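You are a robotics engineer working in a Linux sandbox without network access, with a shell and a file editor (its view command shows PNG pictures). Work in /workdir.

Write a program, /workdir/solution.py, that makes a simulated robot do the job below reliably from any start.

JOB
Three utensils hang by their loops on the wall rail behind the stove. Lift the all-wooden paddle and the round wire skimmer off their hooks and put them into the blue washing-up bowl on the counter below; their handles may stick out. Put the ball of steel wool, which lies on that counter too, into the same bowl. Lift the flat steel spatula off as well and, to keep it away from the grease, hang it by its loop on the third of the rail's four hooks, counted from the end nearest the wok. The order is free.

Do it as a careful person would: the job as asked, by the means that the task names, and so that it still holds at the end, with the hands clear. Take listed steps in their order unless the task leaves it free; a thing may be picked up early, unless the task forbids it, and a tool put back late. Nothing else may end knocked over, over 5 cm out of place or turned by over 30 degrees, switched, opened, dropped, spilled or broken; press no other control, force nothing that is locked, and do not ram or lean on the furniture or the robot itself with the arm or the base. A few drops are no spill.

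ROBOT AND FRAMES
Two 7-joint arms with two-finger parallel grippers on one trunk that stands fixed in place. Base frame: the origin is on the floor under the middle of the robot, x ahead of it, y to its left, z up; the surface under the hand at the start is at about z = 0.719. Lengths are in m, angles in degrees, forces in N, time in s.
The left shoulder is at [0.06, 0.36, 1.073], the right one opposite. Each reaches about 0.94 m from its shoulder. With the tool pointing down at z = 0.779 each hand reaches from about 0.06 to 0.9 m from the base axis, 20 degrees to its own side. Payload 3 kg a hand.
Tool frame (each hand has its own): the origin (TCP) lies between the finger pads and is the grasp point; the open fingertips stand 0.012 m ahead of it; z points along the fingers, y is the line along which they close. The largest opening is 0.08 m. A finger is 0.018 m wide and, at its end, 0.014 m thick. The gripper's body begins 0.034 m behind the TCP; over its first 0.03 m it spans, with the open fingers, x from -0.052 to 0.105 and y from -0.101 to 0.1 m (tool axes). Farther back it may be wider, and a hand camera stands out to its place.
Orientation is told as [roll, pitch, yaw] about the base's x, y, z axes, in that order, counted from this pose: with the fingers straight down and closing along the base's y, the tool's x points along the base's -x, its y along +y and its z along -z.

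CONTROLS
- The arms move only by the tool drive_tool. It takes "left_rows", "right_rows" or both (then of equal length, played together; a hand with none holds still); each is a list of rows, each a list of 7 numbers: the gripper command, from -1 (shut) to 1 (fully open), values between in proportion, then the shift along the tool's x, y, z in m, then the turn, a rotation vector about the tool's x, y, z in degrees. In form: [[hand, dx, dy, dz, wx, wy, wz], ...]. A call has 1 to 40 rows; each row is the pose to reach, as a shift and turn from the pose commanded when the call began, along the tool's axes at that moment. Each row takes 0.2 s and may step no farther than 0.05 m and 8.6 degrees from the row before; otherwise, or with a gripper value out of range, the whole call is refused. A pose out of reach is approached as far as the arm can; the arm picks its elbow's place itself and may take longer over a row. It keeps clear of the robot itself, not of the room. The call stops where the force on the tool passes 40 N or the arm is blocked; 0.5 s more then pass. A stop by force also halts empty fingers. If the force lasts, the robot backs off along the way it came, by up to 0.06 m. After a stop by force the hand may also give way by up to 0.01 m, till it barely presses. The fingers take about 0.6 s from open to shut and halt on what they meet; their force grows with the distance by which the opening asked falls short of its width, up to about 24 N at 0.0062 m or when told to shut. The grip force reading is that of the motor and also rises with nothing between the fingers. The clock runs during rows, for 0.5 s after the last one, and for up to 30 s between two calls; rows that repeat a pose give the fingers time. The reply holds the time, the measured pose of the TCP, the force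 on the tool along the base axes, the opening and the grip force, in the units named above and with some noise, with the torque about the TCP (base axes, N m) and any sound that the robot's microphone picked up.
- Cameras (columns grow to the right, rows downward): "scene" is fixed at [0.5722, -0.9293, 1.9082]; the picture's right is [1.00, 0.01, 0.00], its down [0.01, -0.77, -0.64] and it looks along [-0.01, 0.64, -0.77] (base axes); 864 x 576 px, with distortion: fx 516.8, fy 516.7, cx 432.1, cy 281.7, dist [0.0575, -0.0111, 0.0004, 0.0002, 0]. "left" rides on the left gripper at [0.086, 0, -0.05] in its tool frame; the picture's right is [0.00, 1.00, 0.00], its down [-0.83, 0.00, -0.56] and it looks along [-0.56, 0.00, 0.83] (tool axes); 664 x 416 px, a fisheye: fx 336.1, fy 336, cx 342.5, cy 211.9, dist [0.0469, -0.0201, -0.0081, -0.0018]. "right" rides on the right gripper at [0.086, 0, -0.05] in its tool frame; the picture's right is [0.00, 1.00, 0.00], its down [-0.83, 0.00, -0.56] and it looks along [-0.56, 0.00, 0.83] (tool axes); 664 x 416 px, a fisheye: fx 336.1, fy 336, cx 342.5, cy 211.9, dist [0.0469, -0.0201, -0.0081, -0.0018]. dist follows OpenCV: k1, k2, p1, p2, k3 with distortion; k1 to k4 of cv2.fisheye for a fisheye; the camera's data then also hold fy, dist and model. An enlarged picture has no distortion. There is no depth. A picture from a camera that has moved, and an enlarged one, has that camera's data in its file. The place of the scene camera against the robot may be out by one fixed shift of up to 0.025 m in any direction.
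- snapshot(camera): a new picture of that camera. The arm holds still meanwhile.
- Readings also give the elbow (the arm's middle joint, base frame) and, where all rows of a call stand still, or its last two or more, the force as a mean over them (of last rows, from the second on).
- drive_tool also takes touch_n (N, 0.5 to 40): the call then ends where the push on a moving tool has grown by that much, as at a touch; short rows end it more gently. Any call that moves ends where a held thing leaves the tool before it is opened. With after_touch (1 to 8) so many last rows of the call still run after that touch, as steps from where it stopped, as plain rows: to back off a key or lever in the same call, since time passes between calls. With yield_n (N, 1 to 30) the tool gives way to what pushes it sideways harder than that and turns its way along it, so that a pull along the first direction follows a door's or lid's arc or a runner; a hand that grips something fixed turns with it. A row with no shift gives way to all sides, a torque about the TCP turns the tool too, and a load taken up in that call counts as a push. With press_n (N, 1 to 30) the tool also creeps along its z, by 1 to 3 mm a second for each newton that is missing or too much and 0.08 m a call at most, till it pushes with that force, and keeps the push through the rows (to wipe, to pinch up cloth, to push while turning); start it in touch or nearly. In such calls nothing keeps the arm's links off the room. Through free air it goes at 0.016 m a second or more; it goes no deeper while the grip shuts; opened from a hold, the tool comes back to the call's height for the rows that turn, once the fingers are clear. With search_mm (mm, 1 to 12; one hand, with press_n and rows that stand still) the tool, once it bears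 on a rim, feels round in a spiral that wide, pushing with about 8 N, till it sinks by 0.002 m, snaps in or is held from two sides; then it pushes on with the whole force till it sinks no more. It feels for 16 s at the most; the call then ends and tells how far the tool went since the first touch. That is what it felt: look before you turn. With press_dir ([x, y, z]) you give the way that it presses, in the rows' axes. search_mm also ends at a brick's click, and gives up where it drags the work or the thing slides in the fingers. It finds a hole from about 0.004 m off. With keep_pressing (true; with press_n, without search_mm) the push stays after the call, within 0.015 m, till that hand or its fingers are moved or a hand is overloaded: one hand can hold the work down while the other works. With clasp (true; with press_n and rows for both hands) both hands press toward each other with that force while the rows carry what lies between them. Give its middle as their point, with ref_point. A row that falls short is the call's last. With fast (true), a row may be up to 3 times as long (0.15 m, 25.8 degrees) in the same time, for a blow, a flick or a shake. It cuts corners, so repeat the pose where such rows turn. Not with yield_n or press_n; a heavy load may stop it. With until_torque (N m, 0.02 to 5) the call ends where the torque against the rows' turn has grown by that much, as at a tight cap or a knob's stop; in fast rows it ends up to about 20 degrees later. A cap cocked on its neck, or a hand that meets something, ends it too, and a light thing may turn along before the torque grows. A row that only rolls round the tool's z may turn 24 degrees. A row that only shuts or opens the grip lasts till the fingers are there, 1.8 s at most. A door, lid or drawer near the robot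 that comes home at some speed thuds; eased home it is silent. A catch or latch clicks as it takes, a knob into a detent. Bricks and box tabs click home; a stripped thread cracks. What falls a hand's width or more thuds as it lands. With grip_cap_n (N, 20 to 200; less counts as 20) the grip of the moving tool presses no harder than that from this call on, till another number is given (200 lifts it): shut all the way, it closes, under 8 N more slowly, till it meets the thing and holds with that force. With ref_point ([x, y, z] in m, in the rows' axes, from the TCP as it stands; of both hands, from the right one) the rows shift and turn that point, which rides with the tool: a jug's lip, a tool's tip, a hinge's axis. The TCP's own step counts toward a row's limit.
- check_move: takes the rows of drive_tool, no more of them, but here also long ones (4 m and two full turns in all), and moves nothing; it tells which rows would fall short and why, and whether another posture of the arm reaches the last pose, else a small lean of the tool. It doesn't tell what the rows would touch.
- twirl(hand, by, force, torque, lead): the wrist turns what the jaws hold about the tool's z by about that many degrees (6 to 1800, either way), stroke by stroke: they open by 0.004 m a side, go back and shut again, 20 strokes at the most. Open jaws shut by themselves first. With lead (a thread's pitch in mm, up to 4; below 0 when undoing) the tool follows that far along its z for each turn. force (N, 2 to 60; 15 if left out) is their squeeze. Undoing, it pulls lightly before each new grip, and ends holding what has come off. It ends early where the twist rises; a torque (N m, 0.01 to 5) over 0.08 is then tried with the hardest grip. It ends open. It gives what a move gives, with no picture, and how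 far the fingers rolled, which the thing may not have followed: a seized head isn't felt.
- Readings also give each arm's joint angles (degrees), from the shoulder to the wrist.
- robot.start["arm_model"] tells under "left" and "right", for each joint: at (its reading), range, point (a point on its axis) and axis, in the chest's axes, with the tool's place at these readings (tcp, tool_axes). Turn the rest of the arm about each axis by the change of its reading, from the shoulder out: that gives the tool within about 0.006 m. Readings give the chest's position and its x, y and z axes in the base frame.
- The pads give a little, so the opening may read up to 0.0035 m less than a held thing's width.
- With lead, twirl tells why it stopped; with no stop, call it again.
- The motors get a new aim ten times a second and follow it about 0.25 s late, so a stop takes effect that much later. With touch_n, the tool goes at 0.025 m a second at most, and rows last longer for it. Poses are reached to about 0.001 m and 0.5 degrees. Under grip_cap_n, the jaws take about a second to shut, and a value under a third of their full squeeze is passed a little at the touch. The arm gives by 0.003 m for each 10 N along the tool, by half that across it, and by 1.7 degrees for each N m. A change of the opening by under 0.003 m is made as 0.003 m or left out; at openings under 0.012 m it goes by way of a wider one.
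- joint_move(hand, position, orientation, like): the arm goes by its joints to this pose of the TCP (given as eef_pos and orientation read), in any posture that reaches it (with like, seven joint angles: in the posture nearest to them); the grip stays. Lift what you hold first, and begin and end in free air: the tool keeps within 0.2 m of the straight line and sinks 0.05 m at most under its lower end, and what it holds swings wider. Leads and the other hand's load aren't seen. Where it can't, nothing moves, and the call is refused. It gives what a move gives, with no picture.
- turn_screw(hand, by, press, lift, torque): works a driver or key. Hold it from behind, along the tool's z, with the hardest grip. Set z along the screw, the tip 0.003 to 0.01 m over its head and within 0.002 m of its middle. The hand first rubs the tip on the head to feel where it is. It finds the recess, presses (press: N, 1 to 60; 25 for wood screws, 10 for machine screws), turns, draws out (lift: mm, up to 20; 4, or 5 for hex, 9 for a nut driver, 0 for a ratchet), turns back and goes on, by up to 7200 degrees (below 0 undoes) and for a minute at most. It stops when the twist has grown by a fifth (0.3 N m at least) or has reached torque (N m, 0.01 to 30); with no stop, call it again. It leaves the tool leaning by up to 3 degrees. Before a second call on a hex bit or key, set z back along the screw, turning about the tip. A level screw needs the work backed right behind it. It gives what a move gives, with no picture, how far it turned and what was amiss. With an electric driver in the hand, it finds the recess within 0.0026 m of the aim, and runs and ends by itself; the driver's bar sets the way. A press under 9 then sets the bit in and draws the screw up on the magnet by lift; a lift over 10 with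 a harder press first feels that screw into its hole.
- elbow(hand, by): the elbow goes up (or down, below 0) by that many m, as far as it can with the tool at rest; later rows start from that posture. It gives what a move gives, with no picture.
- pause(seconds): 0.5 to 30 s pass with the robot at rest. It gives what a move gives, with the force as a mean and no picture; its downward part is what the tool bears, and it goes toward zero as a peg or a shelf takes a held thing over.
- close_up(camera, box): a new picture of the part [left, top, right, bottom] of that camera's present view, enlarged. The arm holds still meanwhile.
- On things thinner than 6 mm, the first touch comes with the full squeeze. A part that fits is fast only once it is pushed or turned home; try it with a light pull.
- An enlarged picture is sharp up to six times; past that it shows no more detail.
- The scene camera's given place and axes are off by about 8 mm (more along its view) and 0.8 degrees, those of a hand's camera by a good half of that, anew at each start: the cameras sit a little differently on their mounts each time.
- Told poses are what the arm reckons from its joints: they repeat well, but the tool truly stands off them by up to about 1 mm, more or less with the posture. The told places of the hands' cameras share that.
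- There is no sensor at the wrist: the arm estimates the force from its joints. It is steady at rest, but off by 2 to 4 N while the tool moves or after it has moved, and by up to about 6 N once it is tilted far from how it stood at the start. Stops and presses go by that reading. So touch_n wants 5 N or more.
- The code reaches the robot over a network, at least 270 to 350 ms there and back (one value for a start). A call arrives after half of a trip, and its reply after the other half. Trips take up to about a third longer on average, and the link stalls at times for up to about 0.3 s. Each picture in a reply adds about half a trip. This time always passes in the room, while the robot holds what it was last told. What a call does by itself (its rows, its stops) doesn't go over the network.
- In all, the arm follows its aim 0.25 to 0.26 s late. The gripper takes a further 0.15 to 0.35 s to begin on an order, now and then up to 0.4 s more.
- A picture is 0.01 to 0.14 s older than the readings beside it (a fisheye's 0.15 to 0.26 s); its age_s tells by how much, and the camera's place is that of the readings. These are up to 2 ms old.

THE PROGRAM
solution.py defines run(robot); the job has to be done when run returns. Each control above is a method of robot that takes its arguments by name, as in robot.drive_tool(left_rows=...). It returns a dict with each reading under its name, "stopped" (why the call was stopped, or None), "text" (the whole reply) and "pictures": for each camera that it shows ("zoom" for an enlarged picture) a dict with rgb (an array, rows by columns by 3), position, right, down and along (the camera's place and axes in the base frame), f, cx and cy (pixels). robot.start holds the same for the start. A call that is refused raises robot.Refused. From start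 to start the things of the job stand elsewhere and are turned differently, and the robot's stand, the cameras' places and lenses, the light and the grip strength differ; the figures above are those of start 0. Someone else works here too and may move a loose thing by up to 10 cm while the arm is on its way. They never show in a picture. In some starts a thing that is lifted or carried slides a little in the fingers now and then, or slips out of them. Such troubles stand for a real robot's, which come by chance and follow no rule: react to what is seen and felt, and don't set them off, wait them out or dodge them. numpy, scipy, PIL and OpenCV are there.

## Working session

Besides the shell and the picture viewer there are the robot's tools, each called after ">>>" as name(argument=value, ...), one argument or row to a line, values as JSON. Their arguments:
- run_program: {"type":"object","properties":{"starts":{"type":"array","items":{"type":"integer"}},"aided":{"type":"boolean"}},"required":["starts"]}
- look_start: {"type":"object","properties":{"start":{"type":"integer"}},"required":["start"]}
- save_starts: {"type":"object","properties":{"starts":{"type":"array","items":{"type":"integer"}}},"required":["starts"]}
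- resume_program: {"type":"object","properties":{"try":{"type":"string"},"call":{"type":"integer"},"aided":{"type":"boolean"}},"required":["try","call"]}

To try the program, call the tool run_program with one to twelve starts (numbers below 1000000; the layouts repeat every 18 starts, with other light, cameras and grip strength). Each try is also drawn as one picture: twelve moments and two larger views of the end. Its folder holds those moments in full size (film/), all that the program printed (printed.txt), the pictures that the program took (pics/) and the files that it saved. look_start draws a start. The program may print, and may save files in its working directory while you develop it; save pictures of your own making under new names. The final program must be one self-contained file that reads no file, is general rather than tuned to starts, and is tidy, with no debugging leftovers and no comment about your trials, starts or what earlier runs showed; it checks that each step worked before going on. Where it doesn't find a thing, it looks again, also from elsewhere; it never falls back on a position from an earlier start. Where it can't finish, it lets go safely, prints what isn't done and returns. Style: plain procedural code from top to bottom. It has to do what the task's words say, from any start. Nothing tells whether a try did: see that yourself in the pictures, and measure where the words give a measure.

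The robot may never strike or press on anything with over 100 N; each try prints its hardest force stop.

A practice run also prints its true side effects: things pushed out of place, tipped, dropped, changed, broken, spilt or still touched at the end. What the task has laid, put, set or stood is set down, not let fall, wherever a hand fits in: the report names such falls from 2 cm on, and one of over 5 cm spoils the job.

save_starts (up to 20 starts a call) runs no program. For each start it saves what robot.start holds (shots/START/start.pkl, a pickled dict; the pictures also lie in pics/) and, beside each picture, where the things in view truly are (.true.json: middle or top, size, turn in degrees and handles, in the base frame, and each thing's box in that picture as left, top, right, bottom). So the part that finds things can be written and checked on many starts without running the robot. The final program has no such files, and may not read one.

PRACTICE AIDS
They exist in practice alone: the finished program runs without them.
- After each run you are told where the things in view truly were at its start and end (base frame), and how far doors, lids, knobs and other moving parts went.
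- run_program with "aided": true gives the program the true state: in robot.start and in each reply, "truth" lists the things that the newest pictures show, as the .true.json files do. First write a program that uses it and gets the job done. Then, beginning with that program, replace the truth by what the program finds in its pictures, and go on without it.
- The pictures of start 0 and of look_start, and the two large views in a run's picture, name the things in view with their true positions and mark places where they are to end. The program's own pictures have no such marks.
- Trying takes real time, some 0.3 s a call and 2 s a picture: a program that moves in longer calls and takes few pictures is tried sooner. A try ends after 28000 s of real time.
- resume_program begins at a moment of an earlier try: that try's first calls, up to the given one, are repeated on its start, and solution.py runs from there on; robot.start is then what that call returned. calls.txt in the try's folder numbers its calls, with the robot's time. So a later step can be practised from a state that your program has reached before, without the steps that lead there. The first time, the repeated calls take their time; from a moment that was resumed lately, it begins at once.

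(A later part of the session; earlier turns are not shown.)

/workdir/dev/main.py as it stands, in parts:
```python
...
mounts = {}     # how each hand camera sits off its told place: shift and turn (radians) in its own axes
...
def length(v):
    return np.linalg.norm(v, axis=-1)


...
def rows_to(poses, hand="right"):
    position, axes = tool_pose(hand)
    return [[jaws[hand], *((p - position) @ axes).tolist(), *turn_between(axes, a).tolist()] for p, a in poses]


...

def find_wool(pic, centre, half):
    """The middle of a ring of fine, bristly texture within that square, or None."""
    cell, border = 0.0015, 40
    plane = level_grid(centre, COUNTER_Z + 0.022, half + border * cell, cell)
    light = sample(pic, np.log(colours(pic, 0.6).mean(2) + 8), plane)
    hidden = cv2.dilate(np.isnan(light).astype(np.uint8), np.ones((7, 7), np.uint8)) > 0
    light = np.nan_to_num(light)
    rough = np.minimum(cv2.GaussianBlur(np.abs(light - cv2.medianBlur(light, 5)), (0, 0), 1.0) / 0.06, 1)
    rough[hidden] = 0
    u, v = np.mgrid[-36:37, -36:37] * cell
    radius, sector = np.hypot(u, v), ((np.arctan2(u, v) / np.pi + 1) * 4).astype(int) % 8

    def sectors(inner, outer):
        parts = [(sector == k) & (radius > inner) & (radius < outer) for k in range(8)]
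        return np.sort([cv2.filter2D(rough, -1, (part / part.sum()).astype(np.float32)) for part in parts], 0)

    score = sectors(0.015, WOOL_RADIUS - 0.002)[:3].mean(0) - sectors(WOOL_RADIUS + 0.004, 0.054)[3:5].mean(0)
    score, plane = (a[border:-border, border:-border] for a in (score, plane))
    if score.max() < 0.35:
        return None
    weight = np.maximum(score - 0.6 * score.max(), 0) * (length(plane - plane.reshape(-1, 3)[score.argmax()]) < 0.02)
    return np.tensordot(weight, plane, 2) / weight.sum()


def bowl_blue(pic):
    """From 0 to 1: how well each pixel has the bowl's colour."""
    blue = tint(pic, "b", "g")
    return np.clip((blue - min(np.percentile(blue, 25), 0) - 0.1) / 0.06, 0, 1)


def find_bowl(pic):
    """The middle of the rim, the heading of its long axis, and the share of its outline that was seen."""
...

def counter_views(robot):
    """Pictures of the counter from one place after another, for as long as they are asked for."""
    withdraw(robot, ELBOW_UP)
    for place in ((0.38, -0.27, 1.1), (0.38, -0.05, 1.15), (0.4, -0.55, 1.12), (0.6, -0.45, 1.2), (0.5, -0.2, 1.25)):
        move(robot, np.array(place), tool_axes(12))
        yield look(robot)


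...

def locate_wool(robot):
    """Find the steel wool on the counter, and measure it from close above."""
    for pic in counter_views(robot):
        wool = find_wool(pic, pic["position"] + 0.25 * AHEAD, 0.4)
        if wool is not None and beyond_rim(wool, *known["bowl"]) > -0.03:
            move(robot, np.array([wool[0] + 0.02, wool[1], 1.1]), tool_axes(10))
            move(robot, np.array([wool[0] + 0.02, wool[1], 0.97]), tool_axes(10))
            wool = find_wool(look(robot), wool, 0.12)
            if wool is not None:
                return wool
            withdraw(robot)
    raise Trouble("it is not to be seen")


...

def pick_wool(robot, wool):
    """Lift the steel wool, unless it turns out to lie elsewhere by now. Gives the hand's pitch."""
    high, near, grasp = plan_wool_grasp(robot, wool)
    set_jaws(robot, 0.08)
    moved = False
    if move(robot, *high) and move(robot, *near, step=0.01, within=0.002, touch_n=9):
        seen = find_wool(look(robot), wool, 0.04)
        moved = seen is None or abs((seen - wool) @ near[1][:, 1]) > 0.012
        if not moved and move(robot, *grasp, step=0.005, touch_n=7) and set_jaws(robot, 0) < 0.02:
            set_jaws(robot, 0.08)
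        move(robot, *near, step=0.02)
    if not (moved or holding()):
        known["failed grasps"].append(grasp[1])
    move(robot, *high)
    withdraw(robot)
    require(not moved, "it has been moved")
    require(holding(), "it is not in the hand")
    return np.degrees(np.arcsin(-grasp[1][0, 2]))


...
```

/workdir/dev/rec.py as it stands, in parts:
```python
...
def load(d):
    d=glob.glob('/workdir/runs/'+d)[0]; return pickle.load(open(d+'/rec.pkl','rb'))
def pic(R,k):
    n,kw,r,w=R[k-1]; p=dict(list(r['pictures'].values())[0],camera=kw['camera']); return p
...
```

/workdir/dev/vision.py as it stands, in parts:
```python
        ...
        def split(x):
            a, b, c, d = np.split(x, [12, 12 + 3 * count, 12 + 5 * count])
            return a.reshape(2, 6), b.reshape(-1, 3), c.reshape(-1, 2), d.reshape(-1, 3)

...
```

```bash
cd /workdir; grep -n "FAULT" runs/017_start1/log.txt; awk '/FAULT/{f=1} f{print}' runs/017_start1/log.txt | grep -v "fit_handle" | sed -e 's/ q \[.*\] / /' | cut -c1-230 | head -130
```

```text
188:FAULT hang
FAULT hang
134 settle/bring/<lambda>/hang/carry t 267.1 [0.8281, -0.4055, 1.3245] [5.3, -44.7, 1.5] F [1.5, -0.1, -1.8] gap 0.0184  
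135 settle/bring/<lambda>/hang/check_grip/watch close_up
     > check_grip None ('loop', array([ 0.8842, -0.4054,  1.4045]), 'lean 35.7', 'in hand', array([-0.0962,  0.0003, -0.0174]), 'angle -9.6', [('spatula', ([0.791, -0.406, 1.274], -90.0, 36))]) (0.1s)
136 settle/bring/<lambda>/hang/follow_hook/carry t 270.1 [0.8589, -0.4065, 1.3274] [5.2, -44.8, 1.5] F [-2.4, -1.2, -2.9] gap 0.0184  
137 settle/bring/<lambda>/hang/follow_hook/carry t 272.0 [0.8695, -0.4052, 1.3127] [5.2, -44.1, 1.5] F [-1.7, 0.6, -2.4] gap 0.0184  
138 settle/bring/<lambda>/hang/follow_hook/carry t 274.4 [0.8922, -0.4054, 1.2944] [5.3, -54.4, 1.3] F [-0.7, 2.0, -2.0] gap 0.0184  
139 settle/bring/<lambda>/hang/follow_hook/carry t 276.7 [0.9188, -0.4063, 1.2885] [3.8, -65.6, 2.5] F [0.3, 1.9, -1.3] gap 0.0184  
140 settle/bring/<lambda>/hang/follow_hook/carry t 279.7 [0.9599, -0.406, 1.2842] [1.1, -80.3, 5.5] F [2.5, -1.3, -1.4] gap 0.0184  
141 settle/bring/<lambda>/hang/rest_on_hook/carry t 282.1 [0.9592, -0.4061, 1.2721] [2.3, -80.3, 4.2] F [2.0, -2.1, -0.8] gap 0.0184  
142 settle/bring/<lambda>/hang/rest_on_hook/check_grip/watch close_up
     > check_grip None ('loop', array([ 0.9578, -0.4066,  1.3707]), 'lean -0.2', 'in hand', array([-0.097 ,  0.0003, -0.018 ]), 'angle -9.9', [('spatula', ([0.959, -0.406, 1.21], -90.0, 0))]) (0.1s)
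     > rest_on_hook False  (0.1s)
143 settle/bring/<lambda>/hang/check_grip/watch close_up
     > check_grip None ('loop', array([ 0.9577, -0.4067,  1.3707]), 'lean -0.2', 'in hand', array([-0.0969,  0.0003, -0.0181]), 'angle -9.9', [('spatula', ([0.959, -0.406, 1.21], -90.0, 0))]) (0.1s)
144 settle/bring/<lambda>/hang/unhook/follow_hook/carry t 284.8 [0.9591, -0.4055, 1.2833] [-2.1, -80.2, 8.6] F [2.1, -1.5, -2.1] gap 0.0184  
145 settle/bring/<lambda>/hang/unhook/follow_hook/carry t 288.6 [0.9188, -0.4043, 1.2876] [4.4, -65.3, 2.0] F [1.4, 0.9, -2.3] gap 0.0184  
146 settle/bring/<lambda>/hang/unhook/follow_hook/carry t 289.6 [0.9183, -0.4059, 1.2864] [4.7, -64.6, 1.8] F [2.0, 2.1, -1.8] gap 0.0184  
147 settle/bring/<lambda>/hang/unhook/follow_hook/carry t 291.8 [0.8922, -0.4057, 1.294] [4.7, -54.5, 1.8] F [1.2, 0.7, -2.1] gap 0.0184  
148 settle/bring/<lambda>/hang/unhook/follow_hook/carry t 294.3 [0.8681, -0.406, 1.3125] [5.5, -43.8, 1.3] F [0.3, -0.8, -2.7] gap 0.0184  
149 settle/bring/<lambda>/hang/unhook/follow_hook/carry t 296.1 [0.8598, -0.4063, 1.3252] [5.0, -44.2, 1.6] F [0.1, -0.1, -4.5] gap 0.0184  
150 settle/bring/<lambda>/hang/unhook/check_grip/watch close_up
     > check_grip None ('loop', array([ 0.9166, -0.4061,  1.407 ]), 'lean 35.9', 'in hand', array([-0.0977,  0.0003, -0.0191]), 'angle -9.9', [('spatula', ([0.823, -0.407, 1.276], -90.0, 36))]) (0.1s)
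151 settle/bring/<lambda>/hang/unhook/carry t 299.1 [0.8299, -0.4054, 1.3259] [5.0, -44.3, 1.6] F [0.4, -0.7, -1.6] gap 0.0184  
152 settle/bring/<lambda>/hang/carry t 300.2 [0.8295, -0.4061, 1.3247] [5.5, -44.0, 1.2] F [0.1, -0.4, -0.8] gap 0.0184  
153 settle/bring/<lambda>/hang/check_grip/watch close_up
     > check_grip None ('loop', array([ 0.8863, -0.4064,  1.4056]), 'lean 36.1', 'in hand', array([-0.097 ,  0.0003, -0.0188]), 'angle -9.9', [('spatula', ([0.792, -0.406, 1.275], -90.0, 36))]) (0.1s)
154 settle/bring/<lambda>/hang/follow_hook/carry t 303.9 [0.8588, -0.4065, 1.3255] [5.5, -44.0, 1.2] F [-1.1, -1.3, -1.9] gap 0.0184  
155 settle/bring/<lambda>/hang/follow_hook/carry t 305.8 [0.8696, -0.4057, 1.3121] [5.0, -44.4, 2.1] F [-0.4, 0.3, -1.0] gap 0.0184  
156 settle/bring/<lambda>/hang/follow_hook/carry t 308.2 [0.8918, -0.4058, 1.293] [5.3, -54.0, 1.0] F [0.6, 1.5, -0.7] gap 0.0184  
157 settle/bring/<lambda>/hang/follow_hook/carry t 310.6 [0.9191, -0.4056, 1.2877] [3.7, -65.3, 2.9] F [0.1, -0.1, -0.2] gap 0.0184  
158 settle/bring/<lambda>/hang/follow_hook/carry t 313.7 [0.9601, -0.4054, 1.2827] [0.6, -80.0, 6.0] F [0.7, 0.6, -1.7] gap 0.0184  
159 settle/bring/<lambda>/hang/rest_on_hook/carry t 316.0 [0.9602, -0.4053, 1.2704] [0.5, -80.0, 6.1] F [1.2, 0.8, -0.9] gap 0.0184  
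160 settle/bring/<lambda>/hang/rest_on_hook/check_grip/watch close_up
     > check_grip None ('loop', array([ 0.9593, -0.4053,  1.3691]), 'lean 0.1', 'in hand', array([-0.097 ,  0.0003, -0.018 ]), 'angle -9.9', [('spatula', ([0.96, -0.406, 1.209], -90.0, 0))]) (0.1s)
     > rest_on_hook False  (0.1s)
161 settle/bring/<lambda>/hang/check_grip/watch close_up
     > check_grip None ('loop', array([ 0.9593, -0.4053,  1.3693]), 'lean 0.0', 'in hand', array([-0.0973,  0.0003, -0.018 ]), 'angle -10.0', [('spatula', ([0.96, -0.406, 1.209], -90.0, 0))]) (0.1s)
162 settle/bring/<lambda>/hang/unhook/carry t 320.7 [0.9067, -0.4051, 1.271] [0.5, -80.0, 6.2] F [1.8, -0.8, -1.6] gap 0.0184  
163 settle/bring/<lambda>/hang/unhook/check_grip/watch close_up
     > check_grip None ('loop', array([ 0.9054, -0.4051,  1.3699]), 'lean 0.0', 'in hand', array([-0.0972,  0.0003, -0.0185]), 'angle -10.0', [('spatula', ([0.906, -0.405, 1.209], -90.0, 0))]) (0.1s)
164 settle/bring/<lambda>/hang/unhook/carry t 323.5 [0.8765, -0.4055, 1.2703] [0.4, -80.0, 6.3] F [2.1, 0.1, -2.7] gap 0.0184  
165 settle/bring/<lambda>/hang/carry t 325.7 [0.8289, -0.4056, 1.3257] [5.5, -44.2, 0.9] F [-0.1, 1.2, -2.5] gap 0.0184  
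166 settle/bring/<lambda>/hang/check_grip/watch close_up
     > check_grip None ('loop', array([ 0.8859, -0.4062,  1.4068]), 'lean 35.8', 'in hand', array([-0.0974,  0.0003, -0.0185]), 'angle -10.0', [('spatula', ([0.793, -0.405, 1.276], -90.0, 36))]) (0.1s)
167 settle/bring/<lambda>/hang/follow_hook/carry t 328.8 [0.8592, -0.4062, 1.3264] [5.5, -44.1, 1.4] F [0.5, 0.7, -2.8] gap 0.0184  
168 settle/bring/<lambda>/hang/follow_hook/carry t 330.4 [0.8684, -0.4048, 1.3153] [5.1, -43.8, 1.7] F [-0.3, 0.1, -1.3] gap 0.0184  
169 settle/bring/<lambda>/hang/follow_hook/carry t 331.5 [0.8693, -0.4059, 1.314] [5.1, -43.8, 1.7] F [-0.4, 0.6, -1.3] gap 0.0184  
170 settle/bring/<lambda>/hang/follow_hook/carry t 333.9 [0.8913, -0.4055, 1.295] [5.2, -54.1, 1.2] F [0.1, 1.7, -1.4] gap 0.0184  
171 settle/bring/<lambda>/hang/follow_hook/carry t 336.4 [0.9188, -0.4061, 1.2892] [4.3, -65.3, 2.4] F [-0.3, -2.1, -2.0] gap 0.0184  
172 settle/bring/<lambda>/hang/follow_hook/carry t 339.4 [0.9594, -0.4063, 1.2853] [0.0, -80.1, 6.2] F [1.8, -1.8, -1.4] gap 0.0184  
173 settle/bring/<lambda>/hang/rest_on_hook/carry t 341.7 [0.9594, -0.4052, 1.272] [0.3, -80.0, 6.0] F [3.9, -1.7, 0.3] gap 0.0184  
174 settle/bring/<lambda>/hang/rest_on_hook/check_grip/watch close_up
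     > check_grip None ('loop', array([ 0.9585, -0.4051,  1.3704]), 'lean -0.1', 'in hand', array([-0.0967,  0.0003, -0.018 ]), 'angle -10.1', [('spatula', ([0.959, -0.405, 1.21], -90.0, 1))]) (0.1s)
     > rest_on_hook False  (0.1s)
175 settle/bring/<lambda>/hang/check_grip/watch close_up
     > check_grip None ('loop', array([ 0.9584, -0.4051,  1.3707]), 'lean -0.1', 'in hand', array([-0.0971,  0.0003, -0.0181]), 'angle -10.1', [('spatula', ([0.959, -0.405, 1.21], -90.0, 1))]) (0.1s)
176 settle/bring/<lambda>/hang/unhook/follow_hook/carry t 344.3 [0.9588, -0.4068, 1.2827] [-0.2, -79.9, 7.0] F [4.2, -0.3, -1.1] gap 0.0184  
177 settle/bring/<lambda>/hang/unhook/follow_hook/carry t 347.3 [0.918, -0.405, 1.2881] [4.8, -64.6, 1.7] F [1.8, 0.2, -1.8] gap 0.0184  
178 settle/bring/<lambda>/hang/unhook/follow_hook/carry t 349.5 [0.891, -0.406, 1.2941] [4.5, -54.2, 1.9] F [3.6, -2.1, -1.6] gap 0.0184  
179 settle/bring/<lambda>/hang/unhook/follow_hook/carry t 352.1 [0.8693, -0.4061, 1.3125] [5.6, -43.8, 1.5] F [1.5, -1.0, -1.5] gap 0.0184  
180 settle/bring/<lambda>/hang/unhook/follow_hook/carry t 353.9 [0.8585, -0.4052, 1.3267] [5.6, -43.9, 1.0] F [1.1, 1.5, -2.5] gap 0.0184  
181 settle/bring/<lambda>/hang/unhook/check_grip/watch close_up
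     > check_grip None ('loop', array([ 0.9159, -0.4057,  1.4072]), 'lean 36.0', 'in hand', array([-0.0972,  0.0003, -0.0183]), 'angle -10.1', [('spatula', ([0.822, -0.405, 1.277], -90.0, 36))]) (0.1s)
182 settle/bring/<lambda>/hang/unhook/carry t 356.5 [0.8288, -0.4045, 1.3261] [5.1, -44.2, 1.4] F [0.7, 1.8, -1.3] gap 0.0184  
183 settle/bring/<lambda>/hang/carry t 357.6 [0.8285, -0.4068, 1.3255] [5.6, -43.9, 1.0] F [-0.3, 1.8, -1.1] gap 0.0184  
184 settle/bring/<lambda>/hang/check_grip/watch close_up
     > check_grip None ('loop', array([ 0.8855, -0.4074,  1.4063]), 'lean 36.0', 'in hand', array([-0.0971,  0.0003, -0.0188]), 'angle -10.2', [('spatula', ([0.792, -0.406, 1.276], -90.0, 36))]) (0.1s)
185 settle/bring/<lambda>/hang/follow_hook/carry t 360.6 [0.8591, -0.4055, 1.3236] [5.6, -43.8, 1.5] F [-1.8, -0.9, -1.5] gap 0.0184  
186 settle/bring/<lambda>/hang/follow_hook/carry t 362.6 [0.8692, -0.4056, 1.3091] [4.7, -43.7, 1.7] F [1.2, -0.8, -3.1] gap 0.0184  
187 settle/bring/<lambda>/hang/follow_hook/carry t 365.0 [0.8915, -0.4053, 1.2926] [5.4, -53.9, 1.4] F [-0.2, -0.3, -2.1] gap 0.0184  
188 settle/bring/<lambda>/hang/follow_hook/carry t 367.4 [0.9184, -0.4062, 1.2853] [3.6, -65.0, 3.1] F [-0.5, 0.0, -0.3] gap 0.0184  
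189 settle/bring/<lambda>/hang/follow_hook/carry t 370.5 [0.9599, -0.4056, 1.2808] [1.6, -80.0, 4.6] F [0.9, -1.0, -1.7] gap 0.0184  
190 settle/bring/<lambda>/hang/rest_on_hook/carry t 372.7 [0.9593, -0.4064, 1.2685] [-0.2, -79.6, 6.4] F [-0.2, -2.0, -1.4] gap 0.0184  
191 settle/bring/<lambda>/hang/rest_on_hook/check_grip/watch close_up
     > check_grip None ('loop', array([ 0.9585, -0.4062,  1.3671]), 'lean 0.2', 'in hand', array([-0.0968,  0.0003, -0.0185]), 'angle -10.2', [('spatula', ([0.959, -0.406, 1.207], -90.0, 1))]) (0.1s)
     > rest_on_hook False  (0.1s)
192 settle/bring/<lambda>/hang/check_grip/watch close_up
     > check_grip None ('loop', array([ 0.9587, -0.4061,  1.3671]), 'lean 0.2', 'in hand', array([-0.0969,  0.0003, -0.0184]), 'angle -10.2', [('spatula', ([0.959, -0.406, 1.207], -90.0, 1))]) (0.1s)
193 settle/bring/<lambda>/hang/unhook/carry t 377.5 [0.9064, -0.4063, 1.2686] [-0.7, -79.7, 7.3] F [2.1, -1.5, -2.9] gap 0.0184  
194 settle/bring/<lambda>/hang/unhook/check_grip/watch close_up
     > check_grip None ('loop', array([ 0.9057, -0.4059,  1.3674]), 'lean 0.1', 'in hand', array([-0.0971,  0.0003, -0.0183]), 'angle -10.2', [('spatula', ([0.906, -0.406, 1.207], -90.0, 1))]) (0.1s)
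195 settle/bring/<lambda>/hang/unhook/carry t 380.4 [0.8766, -0.4062, 1.2683] [-0.7, -79.7, 7.3] F [1.6, -3.0, -1.1] gap 0.0184  
196 settle/bring/<lambda>/hang/carry t 382.3 [0.8291, -0.4055, 1.3264] [5.2, -43.5, 1.2] F [-0.1, -0.2, -0.9] gap 0.0184  
197 settle/bring/<lambda>/hang/check_grip/watch close_up
     > check_grip None ('loop', array([ 0.8866, -0.4058,  1.4069]), 'lean 36.2', 'in hand', array([-0.0971,  0.0003, -0.0189]), 'angle -10.4', [('spatula', ([0.793, -0.406, 1.276], -90.0, 36))]) (0.1s)
198 settle/bring/<lambda>/hang/follow_hook/carry t 385.4 [0.8586, -0.4043, 1.3255] [5.5, -43.9, 1.5] F [-0.8, -1.3, -0.8] gap 0.0184  
199 settle/bring/<lambda>/hang/follow_hook/carry t 387.2 [0.8691, -0.4036, 1.312] [5.5, -43.9, 1.5] F [-1.7, -1.1, -0.9] gap 0.0184  
200 settle/bring/<lambda>/hang/follow_hook/carry t 389.6 [0.8907, -0.4036, 1.2942] [4.7, -53.6, 1.7] F [0.6, -1.1, -2.2] gap 0.0184  
201 settle/bring/<lambda>/hang/follow_hook/carry t 392.1 [0.9187, -0.4037, 1.2869] [3.8, -64.3, 2.6] F [-0.4, 0.3, -3.9] gap 0.0184  
202 settle/bring/<lambda>/hang/follow_hook/carry t 395.1 [0.9593, -0.4033, 1.284] [0.4, -79.8, 6.1] F [0.9, -0.6, -2.6] gap 0.0184  
203 settle/bring/<lambda>/hang/rest_on_hook/carry t 397.4 [0.9593, -0.4041, 1.2699] [0.6, -79.8, 5.9] F [1.0, -0.4, -1.0] gap 0.0184  
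204 settle/bring/<lambda>/hang/rest_on_hook/check_grip/watch close_up
     > check_grip None ('loop', array([ 0.9582, -0.4042,  1.3686]), 'lean -0.2', 'in hand', array([-0.0969,  0.0003, -0.0185]), 'angle -10.4', [('spatula', ([0.959, -0.404, 1.208], -90.0, 0))]) (0.1s)
     > rest_on_hook False  (0.1s)
205 settle/bring/<lambda>/hang/check_grip/watch close_up
     > check_grip None ('loop', array([ 0.9583, -0.4041,  1.3686]), 'lean -0.2', 'in hand', array([-0.097 ,  0.0003, -0.0185]), 'angle -10.4', [('spatula', ([0.959, -0.404, 1.208], -90.0, 0))]) (0.1s)
206 settle/bring/<lambda>/hang/unhook/carry t 402.2 [0.9075, -0.4042, 1.27] [0.4, -79.8, 6.0] F [2.4, 0.0, -2.0] gap 0.0184  
207 settle/bring/<lambda>/hang/unhook/check_grip/watch close_up
     > check_grip None ('loop', array([ 0.9061, -0.4042,  1.3691]), 'lean -0.1', 'in hand', array([-0.0973,  0.0003, -0.0189]), 'angle -10.3', [('spatula', ([0.907, -0.404, 1.209], -90.0, 0))]) (0.1s)
208 settle/bring/<lambda>/hang/unhook/carry t 404.9 [0.8768, -0.4047, 1.2702] [0.4, -79.8, 6.0] F [1.3, -1.4, -1.6] gap 0.0184  
209 settle/bring/<lambda>/hang/carry t 406.8 [0.8291, -0.4053, 1.3255] [5.6, -43.4, 1.0] F [0.4, -0.5, -1.6] gap 0.0184  
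210 settle/bring/<lambda>/hang/check_grip/watch close_up
     > check_grip None ('loop', array([ 0.887 , -0.4059,  1.4064]), 'lean 36.2', 'in hand', array([-0.0976,  0.0003, -0.0191]), 'angle -10.4', [('spatula', ([0.793, -0.405, 1.276], -90.0, 36))]) (0.1s)
211 settle/bring/<lambda>/hang/follow_hook/carry t 409.9 [0.8584, -0.4074, 1.3257] [5.2, -43.7, 1.7] F [0.8, -0.3, -1.9] gap 0.0184  
212 settle/bring/<lambda>/hang/follow_hook/carry t 411.8 [0.8685, -0.4078, 1.3115] [5.0, -43.9, 1.9] F [-2.4, -0.2, -0.7] gap 0.0184  
213 settle/bring/<lambda>/hang/follow_hook/carry t 414.2 [0.8912, -0.4074, 1.2931] [4.9, -53.4, 1.8] F [-0.5, 1.4, -2.1] gap 0.0184  
214 settle/bring/<lambda>/hang/follow_hook/carry t 416.7 [0.9187, -0.4075, 1.287] [3.7, -64.8, 2.8] F [-2.8, 2.8, 0.4] gap 0.0184  
215 settle/bring/<lambda>/hang/follow_hook/carry t 419.3 [0.9447, -0.408, 1.2826] [1.3, -74.7, 4.9] F [-1.5, 0.7, -2.8] gap 0.0184 STOP stopped in row 9 (right hand): the force on the tool changed by as much as was asked; the comm
216 settle/bring/<lambda>/hang/check_grip/watch close_up
     > check_grip None ('loop', array([ 0.9289, -0.41  ,  1.3808]), 'lean -8.6', 'in hand', array([-0.0905,  0.0002, -0.0413]), 'angle -23.9', [('spatula', ([0.954, -0.407, 1.222], -97.0, 9))]) (0.1s)
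217 settle/bring/<lambda>/hang/unhook/follow_hook/carry t 423.8 [0.8887, -0.4062, 1.2971] [4.4, -39.9, 3.2] F [0.9, 1.9, -2.5] gap 0.0184  
218 settle/bring/<lambda>/hang/unhook/follow_hook/carry t 424.8 [0.8881, -0.406, 1.2945] [4.1, -38.8, 2.5] F [1.0, 1.9, -1.0] gap 0.0184  
219 settle/bring/<lambda>/hang/unhook/follow_hook/carry t 426.4 [0.8782, -0.4059, 1.3017] [4.4, -35.5, 2.7] F [-0.8, -1.1, -2.1] gap 0.0184  
220 settle/bring/<lambda>/hang/unhook/follow_hook/carry t 427.7 [0.8749, -0.4059, 1.302] [4.2, -34.7, 2.8] F [-0.1, -1.3, -0.8] gap 0.0184  
221 settle/bring/<lambda>/hang/unhook/check_grip/watch close_up
     > check_grip None ('loop', array([ 0.9181, -0.4071,  1.3913]), 'lean 26.5', 'in hand', array([-0.0862,  0.0002, -0.049 ]), 'angle -28.9', [('spatula', ([0.847, -0.405, 1.247], -99.0, 26))]) (0.1s)
222 settle/bring/<lambda>/hang/unhook/carry t 430.1 [0.8624, -0.4063, 1.3024] [4.2, -34.6, 2.8] F [1.3, -1.7, -1.6] gap 0.0184  
223 settle/bring/<lambda>/hang/unhook/check_grip/watch close_up
     > check_grip None ('loop', array([ 0.9057, -0.4075,  1.3912]), 'lean 26.6', 'in hand', array([-0.086 ,  0.0002, -0.0487]), 'angle -29.0', [('spatula', ([0.835, -0.405, 1.247], -99.0, 26))]) (0.1s)
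224 settle/bring/<lambda>/hang/unhook/carry t 432.9 [0.8326, -0.4054, 1.3014] [4.2, -34.6, 2.8] F [1.4, -2.5, -3.7] gap 0.0184  
The spatula: its loop does not go onto the hook.
225 settle/let_go/put_back/unhook/carry t 434.9 [0.8026, -0.4067, 1.3025] [4.2, -34.6, 2.8] F [0.5, -0.6, -2.5] gap 0.0184  
226 settle/let_go/put_back/hang/carry t 437.2 [0.8223, -0.2101, 1.3204] [4.1, -27.2, 3.4] F [0.3, 0.6, -1.2] gap 0.0184  
227 settle/let_go/put_back/hang/carry t 438.2 [0.8222, -0.2073, 1.3196] [4.2, -27.3, 3.3] F [-0.3, 0.1, -1.5] gap 0.0184  
228 settle/let_go/withdraw t 442.2 [0.48, -0.3803, 1.2219] [0.0, 0.3, -0.1] F [0.0, 1.1, 2.2] gap 0.0184  
229 settle/let_go t 445.0 [0.6925, -0.4401, 1.1703] [0.0, 0.2, -0.1] F [0.3, -0.4, 0.3] gap 0.0184  
230 settle/let_go t 458.3 [0.6942, -0.44, 0.8696] [0.0, -0.3, 0.5] F [1.1, -0.6, 3.5] gap 0.0184 STOP stopped in row 26 (right hand): the force on the tool changed by as much as was asked; the commanded pose now  
231 settle/let_go/set_jaws t 460.9 [0.6959, -0.4399, 0.8684] [0.0, -0.3, 0.2] F [1.4, 0.2, 2.7] gap 0.08  
232 settle/let_go/withdraw t 462.4 [0.6962, -0.4399, 0.9991] [0.0, -0.3, 0.3] F [-0.7, 0.3, 1.2] gap 0.08  
```

```bash
cd /workdir; cat dev/rec.py; grep -n "wool_in_bowl" -A3 runs/017_start10/log.txt | grep -E "snapshot|find_wool" | cut -c1-160
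```

```text
import sys,pickle,numpy as np,cv2,glob
def load(d):
    d=glob.glob('/workdir/runs/'+d)[0]; return pickle.load(open(d+'/rec.pkl','rb'))
def pic(R,k):
    n,kw,r,w=R[k-1]; p=dict(list(r['pictures'].values())[0],camera=kw['camera']); return p
if __name__=='__main__':
    ims=[]; h=int(sys.argv[1]); n=int(sys.argv[2])
    for a in sys.argv[3:]:
        d,ks=a.split(':'); st,R=load(d)
        sel=[int(k) for k in ks.split(',')] if ks[0].isdigit() else [i+1 for i,r in enumerate(R) if r[0] in('snapshot','close_up') and any(t in r[3] for t in ks.split(','))]
        for k in sel:
            im=pic(R,k)['rgb'][:,:,::-1]; im=cv2.resize(im,(round(im.shape[1]*h/im.shape[0]),h),interpolation=cv2.INTER_AREA)
            c=np.zeros((h,round(664*h/416),3),np.uint8); c[:,:im.shape[1]]=im[:,:c.shape[1]]
            cv2.putText(c,f'{d} {k} {R[k-1][3][-28:]}',(5,15),0,0.45,(0,255,255),1); ims.append(c)
    while len(ims)%n: ims.append(ims[0]*0)
    cv2.imwrite('/workdir/pics/a.png',np.vstack([np.hstack(ims[i:i+n]) for i in range(0,len(ims),n)]))
89:57 settle/in_place/wool_in_bowl/locate_bowl snapshot
91-     > find_wool [ 0.62   -0.4115  0.741 ] ([0.618, -0.41, 0.741], -39.0, 0) (0.1s)
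320:225 in_place/wool_in_bowl/locate_bowl snapshot
322-     > find_wool None ([0.618, -0.41, 0.741], -39.0, 0) (0.1s)
343:240 settle/in_place/wool_in_bowl/locate_bowl snapshot
345-     > find_wool None ([0.618, -0.41, 0.741], -39.0, 0) (0.1s)
366:255 settle/in_place/wool_in_bowl/locate_bowl snapshot
368-     > find_wool None ([0.618, -0.41, 0.741], -39.0, 0) (0.1s)
389:270 settle/in_place/wool_in_bowl/locate_bowl snapshot
391-     > find_wool [ 0.6227 -0.4131  0.741 ] ([0.618, -0.41, 0.741], -39.0, 0) (0.1s)
```

```bash
cd /workdir/dev; python rec.py 416 2 017_start10:57,225,255,270
```

```text
(no output)
```

View /workdir/pics/a.png

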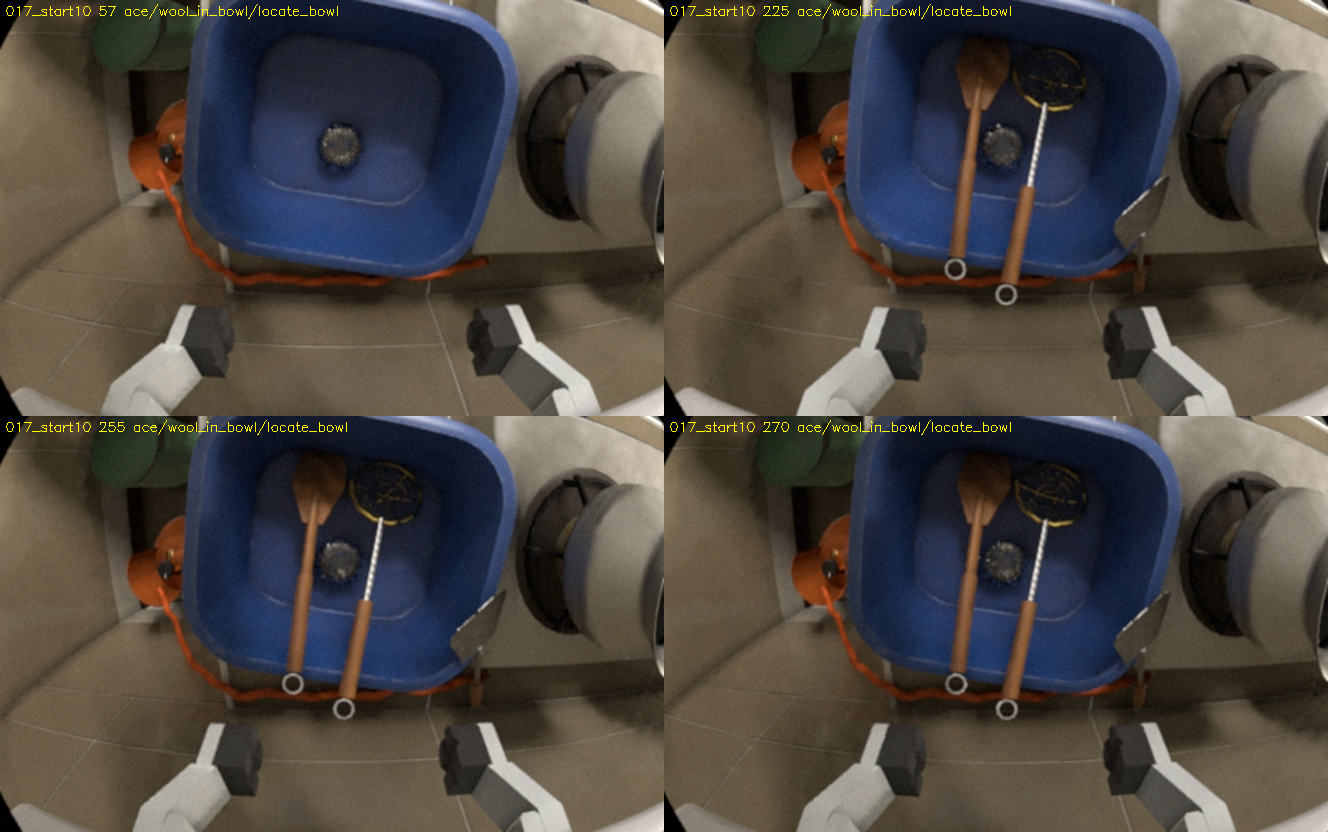

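```bash
cd /workdir/dev; cat > e9.py <<'EOF'
import glob,re,numpy as np,cv2,sys
import main as M
from rec import load,pic
src=open('main.py').read()
i=src.index('def find_wool'); j=src.index('def bowl_blue')
code=src[i:j].replace('def find_wool','def wool_score').replace('    if score.max() < 0.35:\n        return None\n','    return score.max()\n')
exec(code,M.__dict__)
for d in sorted(glob.glob('/workdir/runs/01[367]_*')):
    st,R=load(d.split('/')[-1])
    M.mounts.update(left=np.zeros(6),right=np.zeros(6))
    out=[]
    for k,r in enumerate(R):
        if r[0]=='snapshot' and ('wool_in_bowl' in r[3] or 'survey_counter/locate_bowl' in r[3]):
            p=pic(R,k+1); c,y,s=M.find_bowl(p)
            out.append('%s%.2f'%('e' if 'survey' in r[3] else '',M.wool_score(p,c,0.17)))
    print(d.split('/')[-1],*out)
EOF
python e9.py
```

```text
013_start36 0.14 0.61 0.52
013_start37 0.64 0.50
013_start38 0.67 0.58
013_start39 0.63 0.60
013_start40 0.50 0.42
013_start41 0.51 0.56
013_start42 0.11 0.58 0.53
013_start43 0.83 0.66
013_start44 0.57 0.58
013_start45 0.05 0.46 0.48
013_start46 0.57 0.56
013_start47 0.71 0.58
016_start48 e0.14 0.50 0.49
016_start49 e0.04 0.62 0.65
016_start50 e0.08 0.70 0.68
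016_start51 e0.03 0.73 0.68
016_start52 e0.10 0.54 0.61
016_start53 e0.06 0.67 0.50
016_start54 e0.03 0.47 0.53
016_start60 e0.05 0.80 0.72
016_start61 e0.08 0.56 0.55
016_start62 e0.12 0.53 0.54
016_start63 e0.07 0.60 0.56
016_start64 e0.08 0.46 0.43
017_start0 e0.08 0.62 0.50
017_start1 e0.06 0.62 0.53
017_start10 e0.10 0.36 0.33 0.32 0.31 0.37
017_start11 e0.09 0.68 0.73
017_start2 e0.07 0.61 0.58
017_start3 e0.09 0.11 0.66 0.39
017_start4 e0.08 0.57 0.57
017_start5 e0.03 0.03 0.78 0.69
017_start6 e0.08 0.58 0.53
017_start7 e0.08 0.66 0.48
017_start8 e0.11 0.48 0.46
017_start9 e0.18 0.52 0.23 0.22 0.26 0.21 0.28
```

```bash
cd /workdir/dev; cat > e10.py <<'EOF'
import glob,re,numpy as np,cv2,sys
import main as M
from rec import load,pic
src=open('main.py').read()
i=src.index('def find_wool'); j=src.index('def bowl_blue')
code=src[i:j].replace('def find_wool','def wool_score').replace('    if score.max() < 0.35:\n        return None\n','    return score,plane\n')
exec(code,M.__dict__)
for d in sorted(glob.glob('/workdir/runs/01[2367]_*')):
    st,R=load(d.split('/')[-1])
    M.mounts.update(left=np.zeros(6),right=np.zeros(6))
    out=[]; w=None
    for k,r in enumerate(R):
        for o in (r[2].get('truth') or []):
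            if 'scourer' in o['name']: w=np.array(o['centre'])
        if r[0]=='snapshot' and ('wool' in r[3]):
            p=pic(R,k+1)
            s,pl=M.wool_score(p,p['position']+0.25*M.AHEAD*('counter_views' in r[3]),0.4 if 'counter_views' in r[3] else 0.2)
            near=M.length((pl-w)[...,:2])<0.02; far=M.length((pl-w)[...,:2])>0.06
            tag='V' if 'counter_views' in r[3] else 'B' if 'in_bowl' in r[3] else 'P' if 'pick_wool' in r[3] else 'C' if r[3].endswith('locate_wool') else None
            if tag: out.append('%s %.2f/%.2f'%(tag,s[near].max() if near.any() else np.nan,s[far].max()))
    print(d.split('/')[-1],' | '.join(out[:8]))
EOF
python e10.py
```

```text
012_start13 V 0.58/0.25 | C 0.66/0.17 | P 0.78/0.16 | B 0.61/0.04 | B 0.64/0.38
012_start14 V 0.67/0.38 | C 0.82/0.12 | P 0.75/0.30 | B 0.00/0.05 | V 0.68/0.43 | C 0.90/0.13 | P 0.81/0.29 | B 0.72/0.05
012_start16 V 0.49/0.15 | C 0.73/0.11 | P 0.63/0.28 | B 0.00/0.06 | V 0.45/0.19 | C 0.76/0.16 | P 0.80/0.14 | B 0.43/0.07
012_start17 V 0.67/0.24 | C 0.82/0.13 | P 0.80/0.12 | B 0.00/0.08 | V 0.69/0.26 | C 0.83/0.26 | P 0.82/0.14 | B 0.63/0.07
012_start25 V 0.64/0.20 | C 0.68/0.20 | P 0.69/0.25 | B 0.62/0.04 | B 0.46/0.37
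012_start28 V 0.72/0.25 | C 0.68/0.23 | P 0.79/0.32 | B 0.73/0.06 | B 0.62/0.38
013_start36 V 0.63/0.29 | C 0.69/0.24 | P 0.50/0.30 | B 0.00/0.15 | V 0.71/0.27 | C 0.65/0.24 | P 0.55/0.23 | B 0.60/0.13
013_start37 V 0.69/0.42 | C 0.79/0.13 | P 0.74/0.16 | B 0.64/0.12 | B 0.49/0.24
013_start38 V 0.50/0.18 | C 0.70/0.18 | P 0.50/0.09 | B 0.67/0.06 | B 0.59/0.39
013_start39 V 0.49/0.33 | C 0.72/0.17 | P 0.43/0.20 | B 0.63/0.09 | B 0.57/0.30
013_start40 V 0.59/0.23 | C 0.71/0.17 | P 0.65/0.31 | B 0.53/0.10 | B 0.42/0.22
013_start41 V 0.51/0.20 | C 0.60/0.21 | P 0.51/0.11 | B 0.52/0.09 | B 0.56/0.26
013_start42 V 0.64/0.30 | C 0.70/0.20 | P 0.60/0.25 | B -0.00/0.10 | V 0.63/0.26 | C 0.71/0.22 | P 0.53/0.13 | B 0.59/0.09
013_start43 V 0.72/0.22 | C 0.68/0.16 | P 0.79/0.16 | B 0.82/0.05 | B 0.63/0.35
013_start44 V 0.70/0.21 | C 0.83/0.26 | P 0.78/0.18 | B 0.59/0.05 | B 0.57/0.33
013_start45 V 0.60/0.19 | C 0.73/0.27 | P 0.59/0.16 | B nan/0.05 | V 0.59/0.17 | C 0.80/0.20 | P 0.45/0.38 | B 0.46/0.05
013_start46 V 0.61/0.20 | C 0.69/0.24 | P 0.77/0.23 | B 0.58/0.08 | B 0.55/0.30
013_start47 V 0.65/0.19 | C 0.80/0.16 | P 0.82/0.26 | B 0.71/0.07 | B 0.59/0.29
016_start48 V 0.57/0.25 | C 0.64/0.23 | P 0.36/0.10 | B 0.50/0.10 | B 0.49/0.17
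016_start49 V 0.66/0.21 | C 0.70/0.12 | P 0.83/0.26 | B 0.61/0.05 | B 0.65/0.38
016_start50 V 0.70/0.49 | C 0.85/0.17 | P 0.85/0.33 | B 0.71/0.05 | B 0.68/0.29
016_start51 V 0.66/0.19 | C 0.75/0.23 | P 0.50/0.24 | B 0.72/0.05 | B 0.66/0.32
016_start52 V 0.68/0.27 | C 0.83/0.12 | P 0.85/0.23 | B 0.54/0.07 | B 0.61/0.31
016_start53 V 0.60/0.23 | C 0.81/0.10 | P 0.76/0.12 | B 0.67/0.07 | B 0.50/0.34
016_start54 V 0.41/0.21 | C 0.82/0.19 | P 0.73/0.21 | B 0.46/0.04 | B 0.50/0.28
016_start60 V 0.80/0.21 | C 0.87/0.15 | P 0.85/0.35 | B 0.79/0.05 | B 0.69/0.29
016_start61 V 0.62/0.22 | C 0.67/0.21 | P 0.61/0.34 | B 0.59/0.10 | B 0.55/0.33
016_start62 V 0.68/0.28 | C 0.71/0.22 | P 0.65/0.24 | B 0.54/0.09 | B 0.55/0.29
016_start63 V 0.62/0.19 | C 0.75/0.22 | P 0.68/0.25 | B 0.59/0.06 | B 0.53/0.33
016_start64 V 0.62/0.18 | C 0.61/0.19 | P 0.75/0.35 | B 0.47/0.08 | B 0.43/0.26
017_start0 V 0.60/0.26 | C 0.70/0.25 | P 0.63/0.26 | B 0.61/0.11 | B 0.48/0.37
017_start1 V 0.72/0.38 | C 0.86/0.12 | P 0.84/0.15 | B 0.62/0.12 | B 0.54/0.35
017_start10 V 0.54/0.23 | C 0.58/0.22 | P 0.66/0.35 | B 0.38/0.09 | B 0.33/0.22 | V 0.24/0.35 | V 0.21/0.37 | V 0.20/0.27
017_start11 V 0.77/0.22 | C 0.78/0.20 | P 0.77/0.18 | B 0.69/0.11 | B 0.72/0.08
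017_start2 V 0.50/0.20 | C 0.70/0.17 | P 0.55/0.07 | B 0.63/0.09 | B 0.58/0.29
017_start3 V 0.59/0.40 | C 0.76/0.14 | P 0.39/0.26 | B 0.00/0.10 | V 0.63/0.37 | C 0.74/0.20 | P 0.53/0.10 | B 0.67/0.08
017_start4 V 0.72/0.24 | C 0.75/0.19 | P 0.72/0.31 | B 0.57/0.11 | B 0.56/0.32
017_start5 V 0.62/0.27 | C 0.69/0.20 | P 0.63/0.06 | B 0.00/0.06 | V 0.65/0.29 | C 0.72/0.24 | P 0.64/0.17 | B 0.78/0.07
017_start6 V 0.68/0.17 | C 0.76/0.14 | P 0.77/0.26 | B 0.58/0.06 | B 0.53/0.29
017_start7 V 0.61/0.23 | C 0.59/0.25 | P 0.64/0.30 | B 0.67/0.11 | B 0.49/0.23
017_start8 V 0.68/0.20 | C 0.81/0.21 | P 0.71/0.18 | B 0.50/0.09 | B 0.47/0.26
017_start9 V 0.62/0.28 | C 0.64/0.24 | P 0.58/0.23 | B 0.51/0.13 | B 0.24/0.23 | V 0.11/0.47 | V 0.17/0.41 | V 0.22/0.42
```

```bash
cd /workdir/dev; python rec.py 330 3 016_start48:pick_wool 013_start39:pick_wool 017_start3:pick_wool 013_start45:pick_wool; cp ../pics/a.png ../pics/b.png; python rec.py 416 2 016_start54:locate_wool/counter_views 016_start50:locate_wool/counter_views 013_start37:locate_wool/counter_views 013_start39:locate_wool/counter_views
```

```text
(no output)
```

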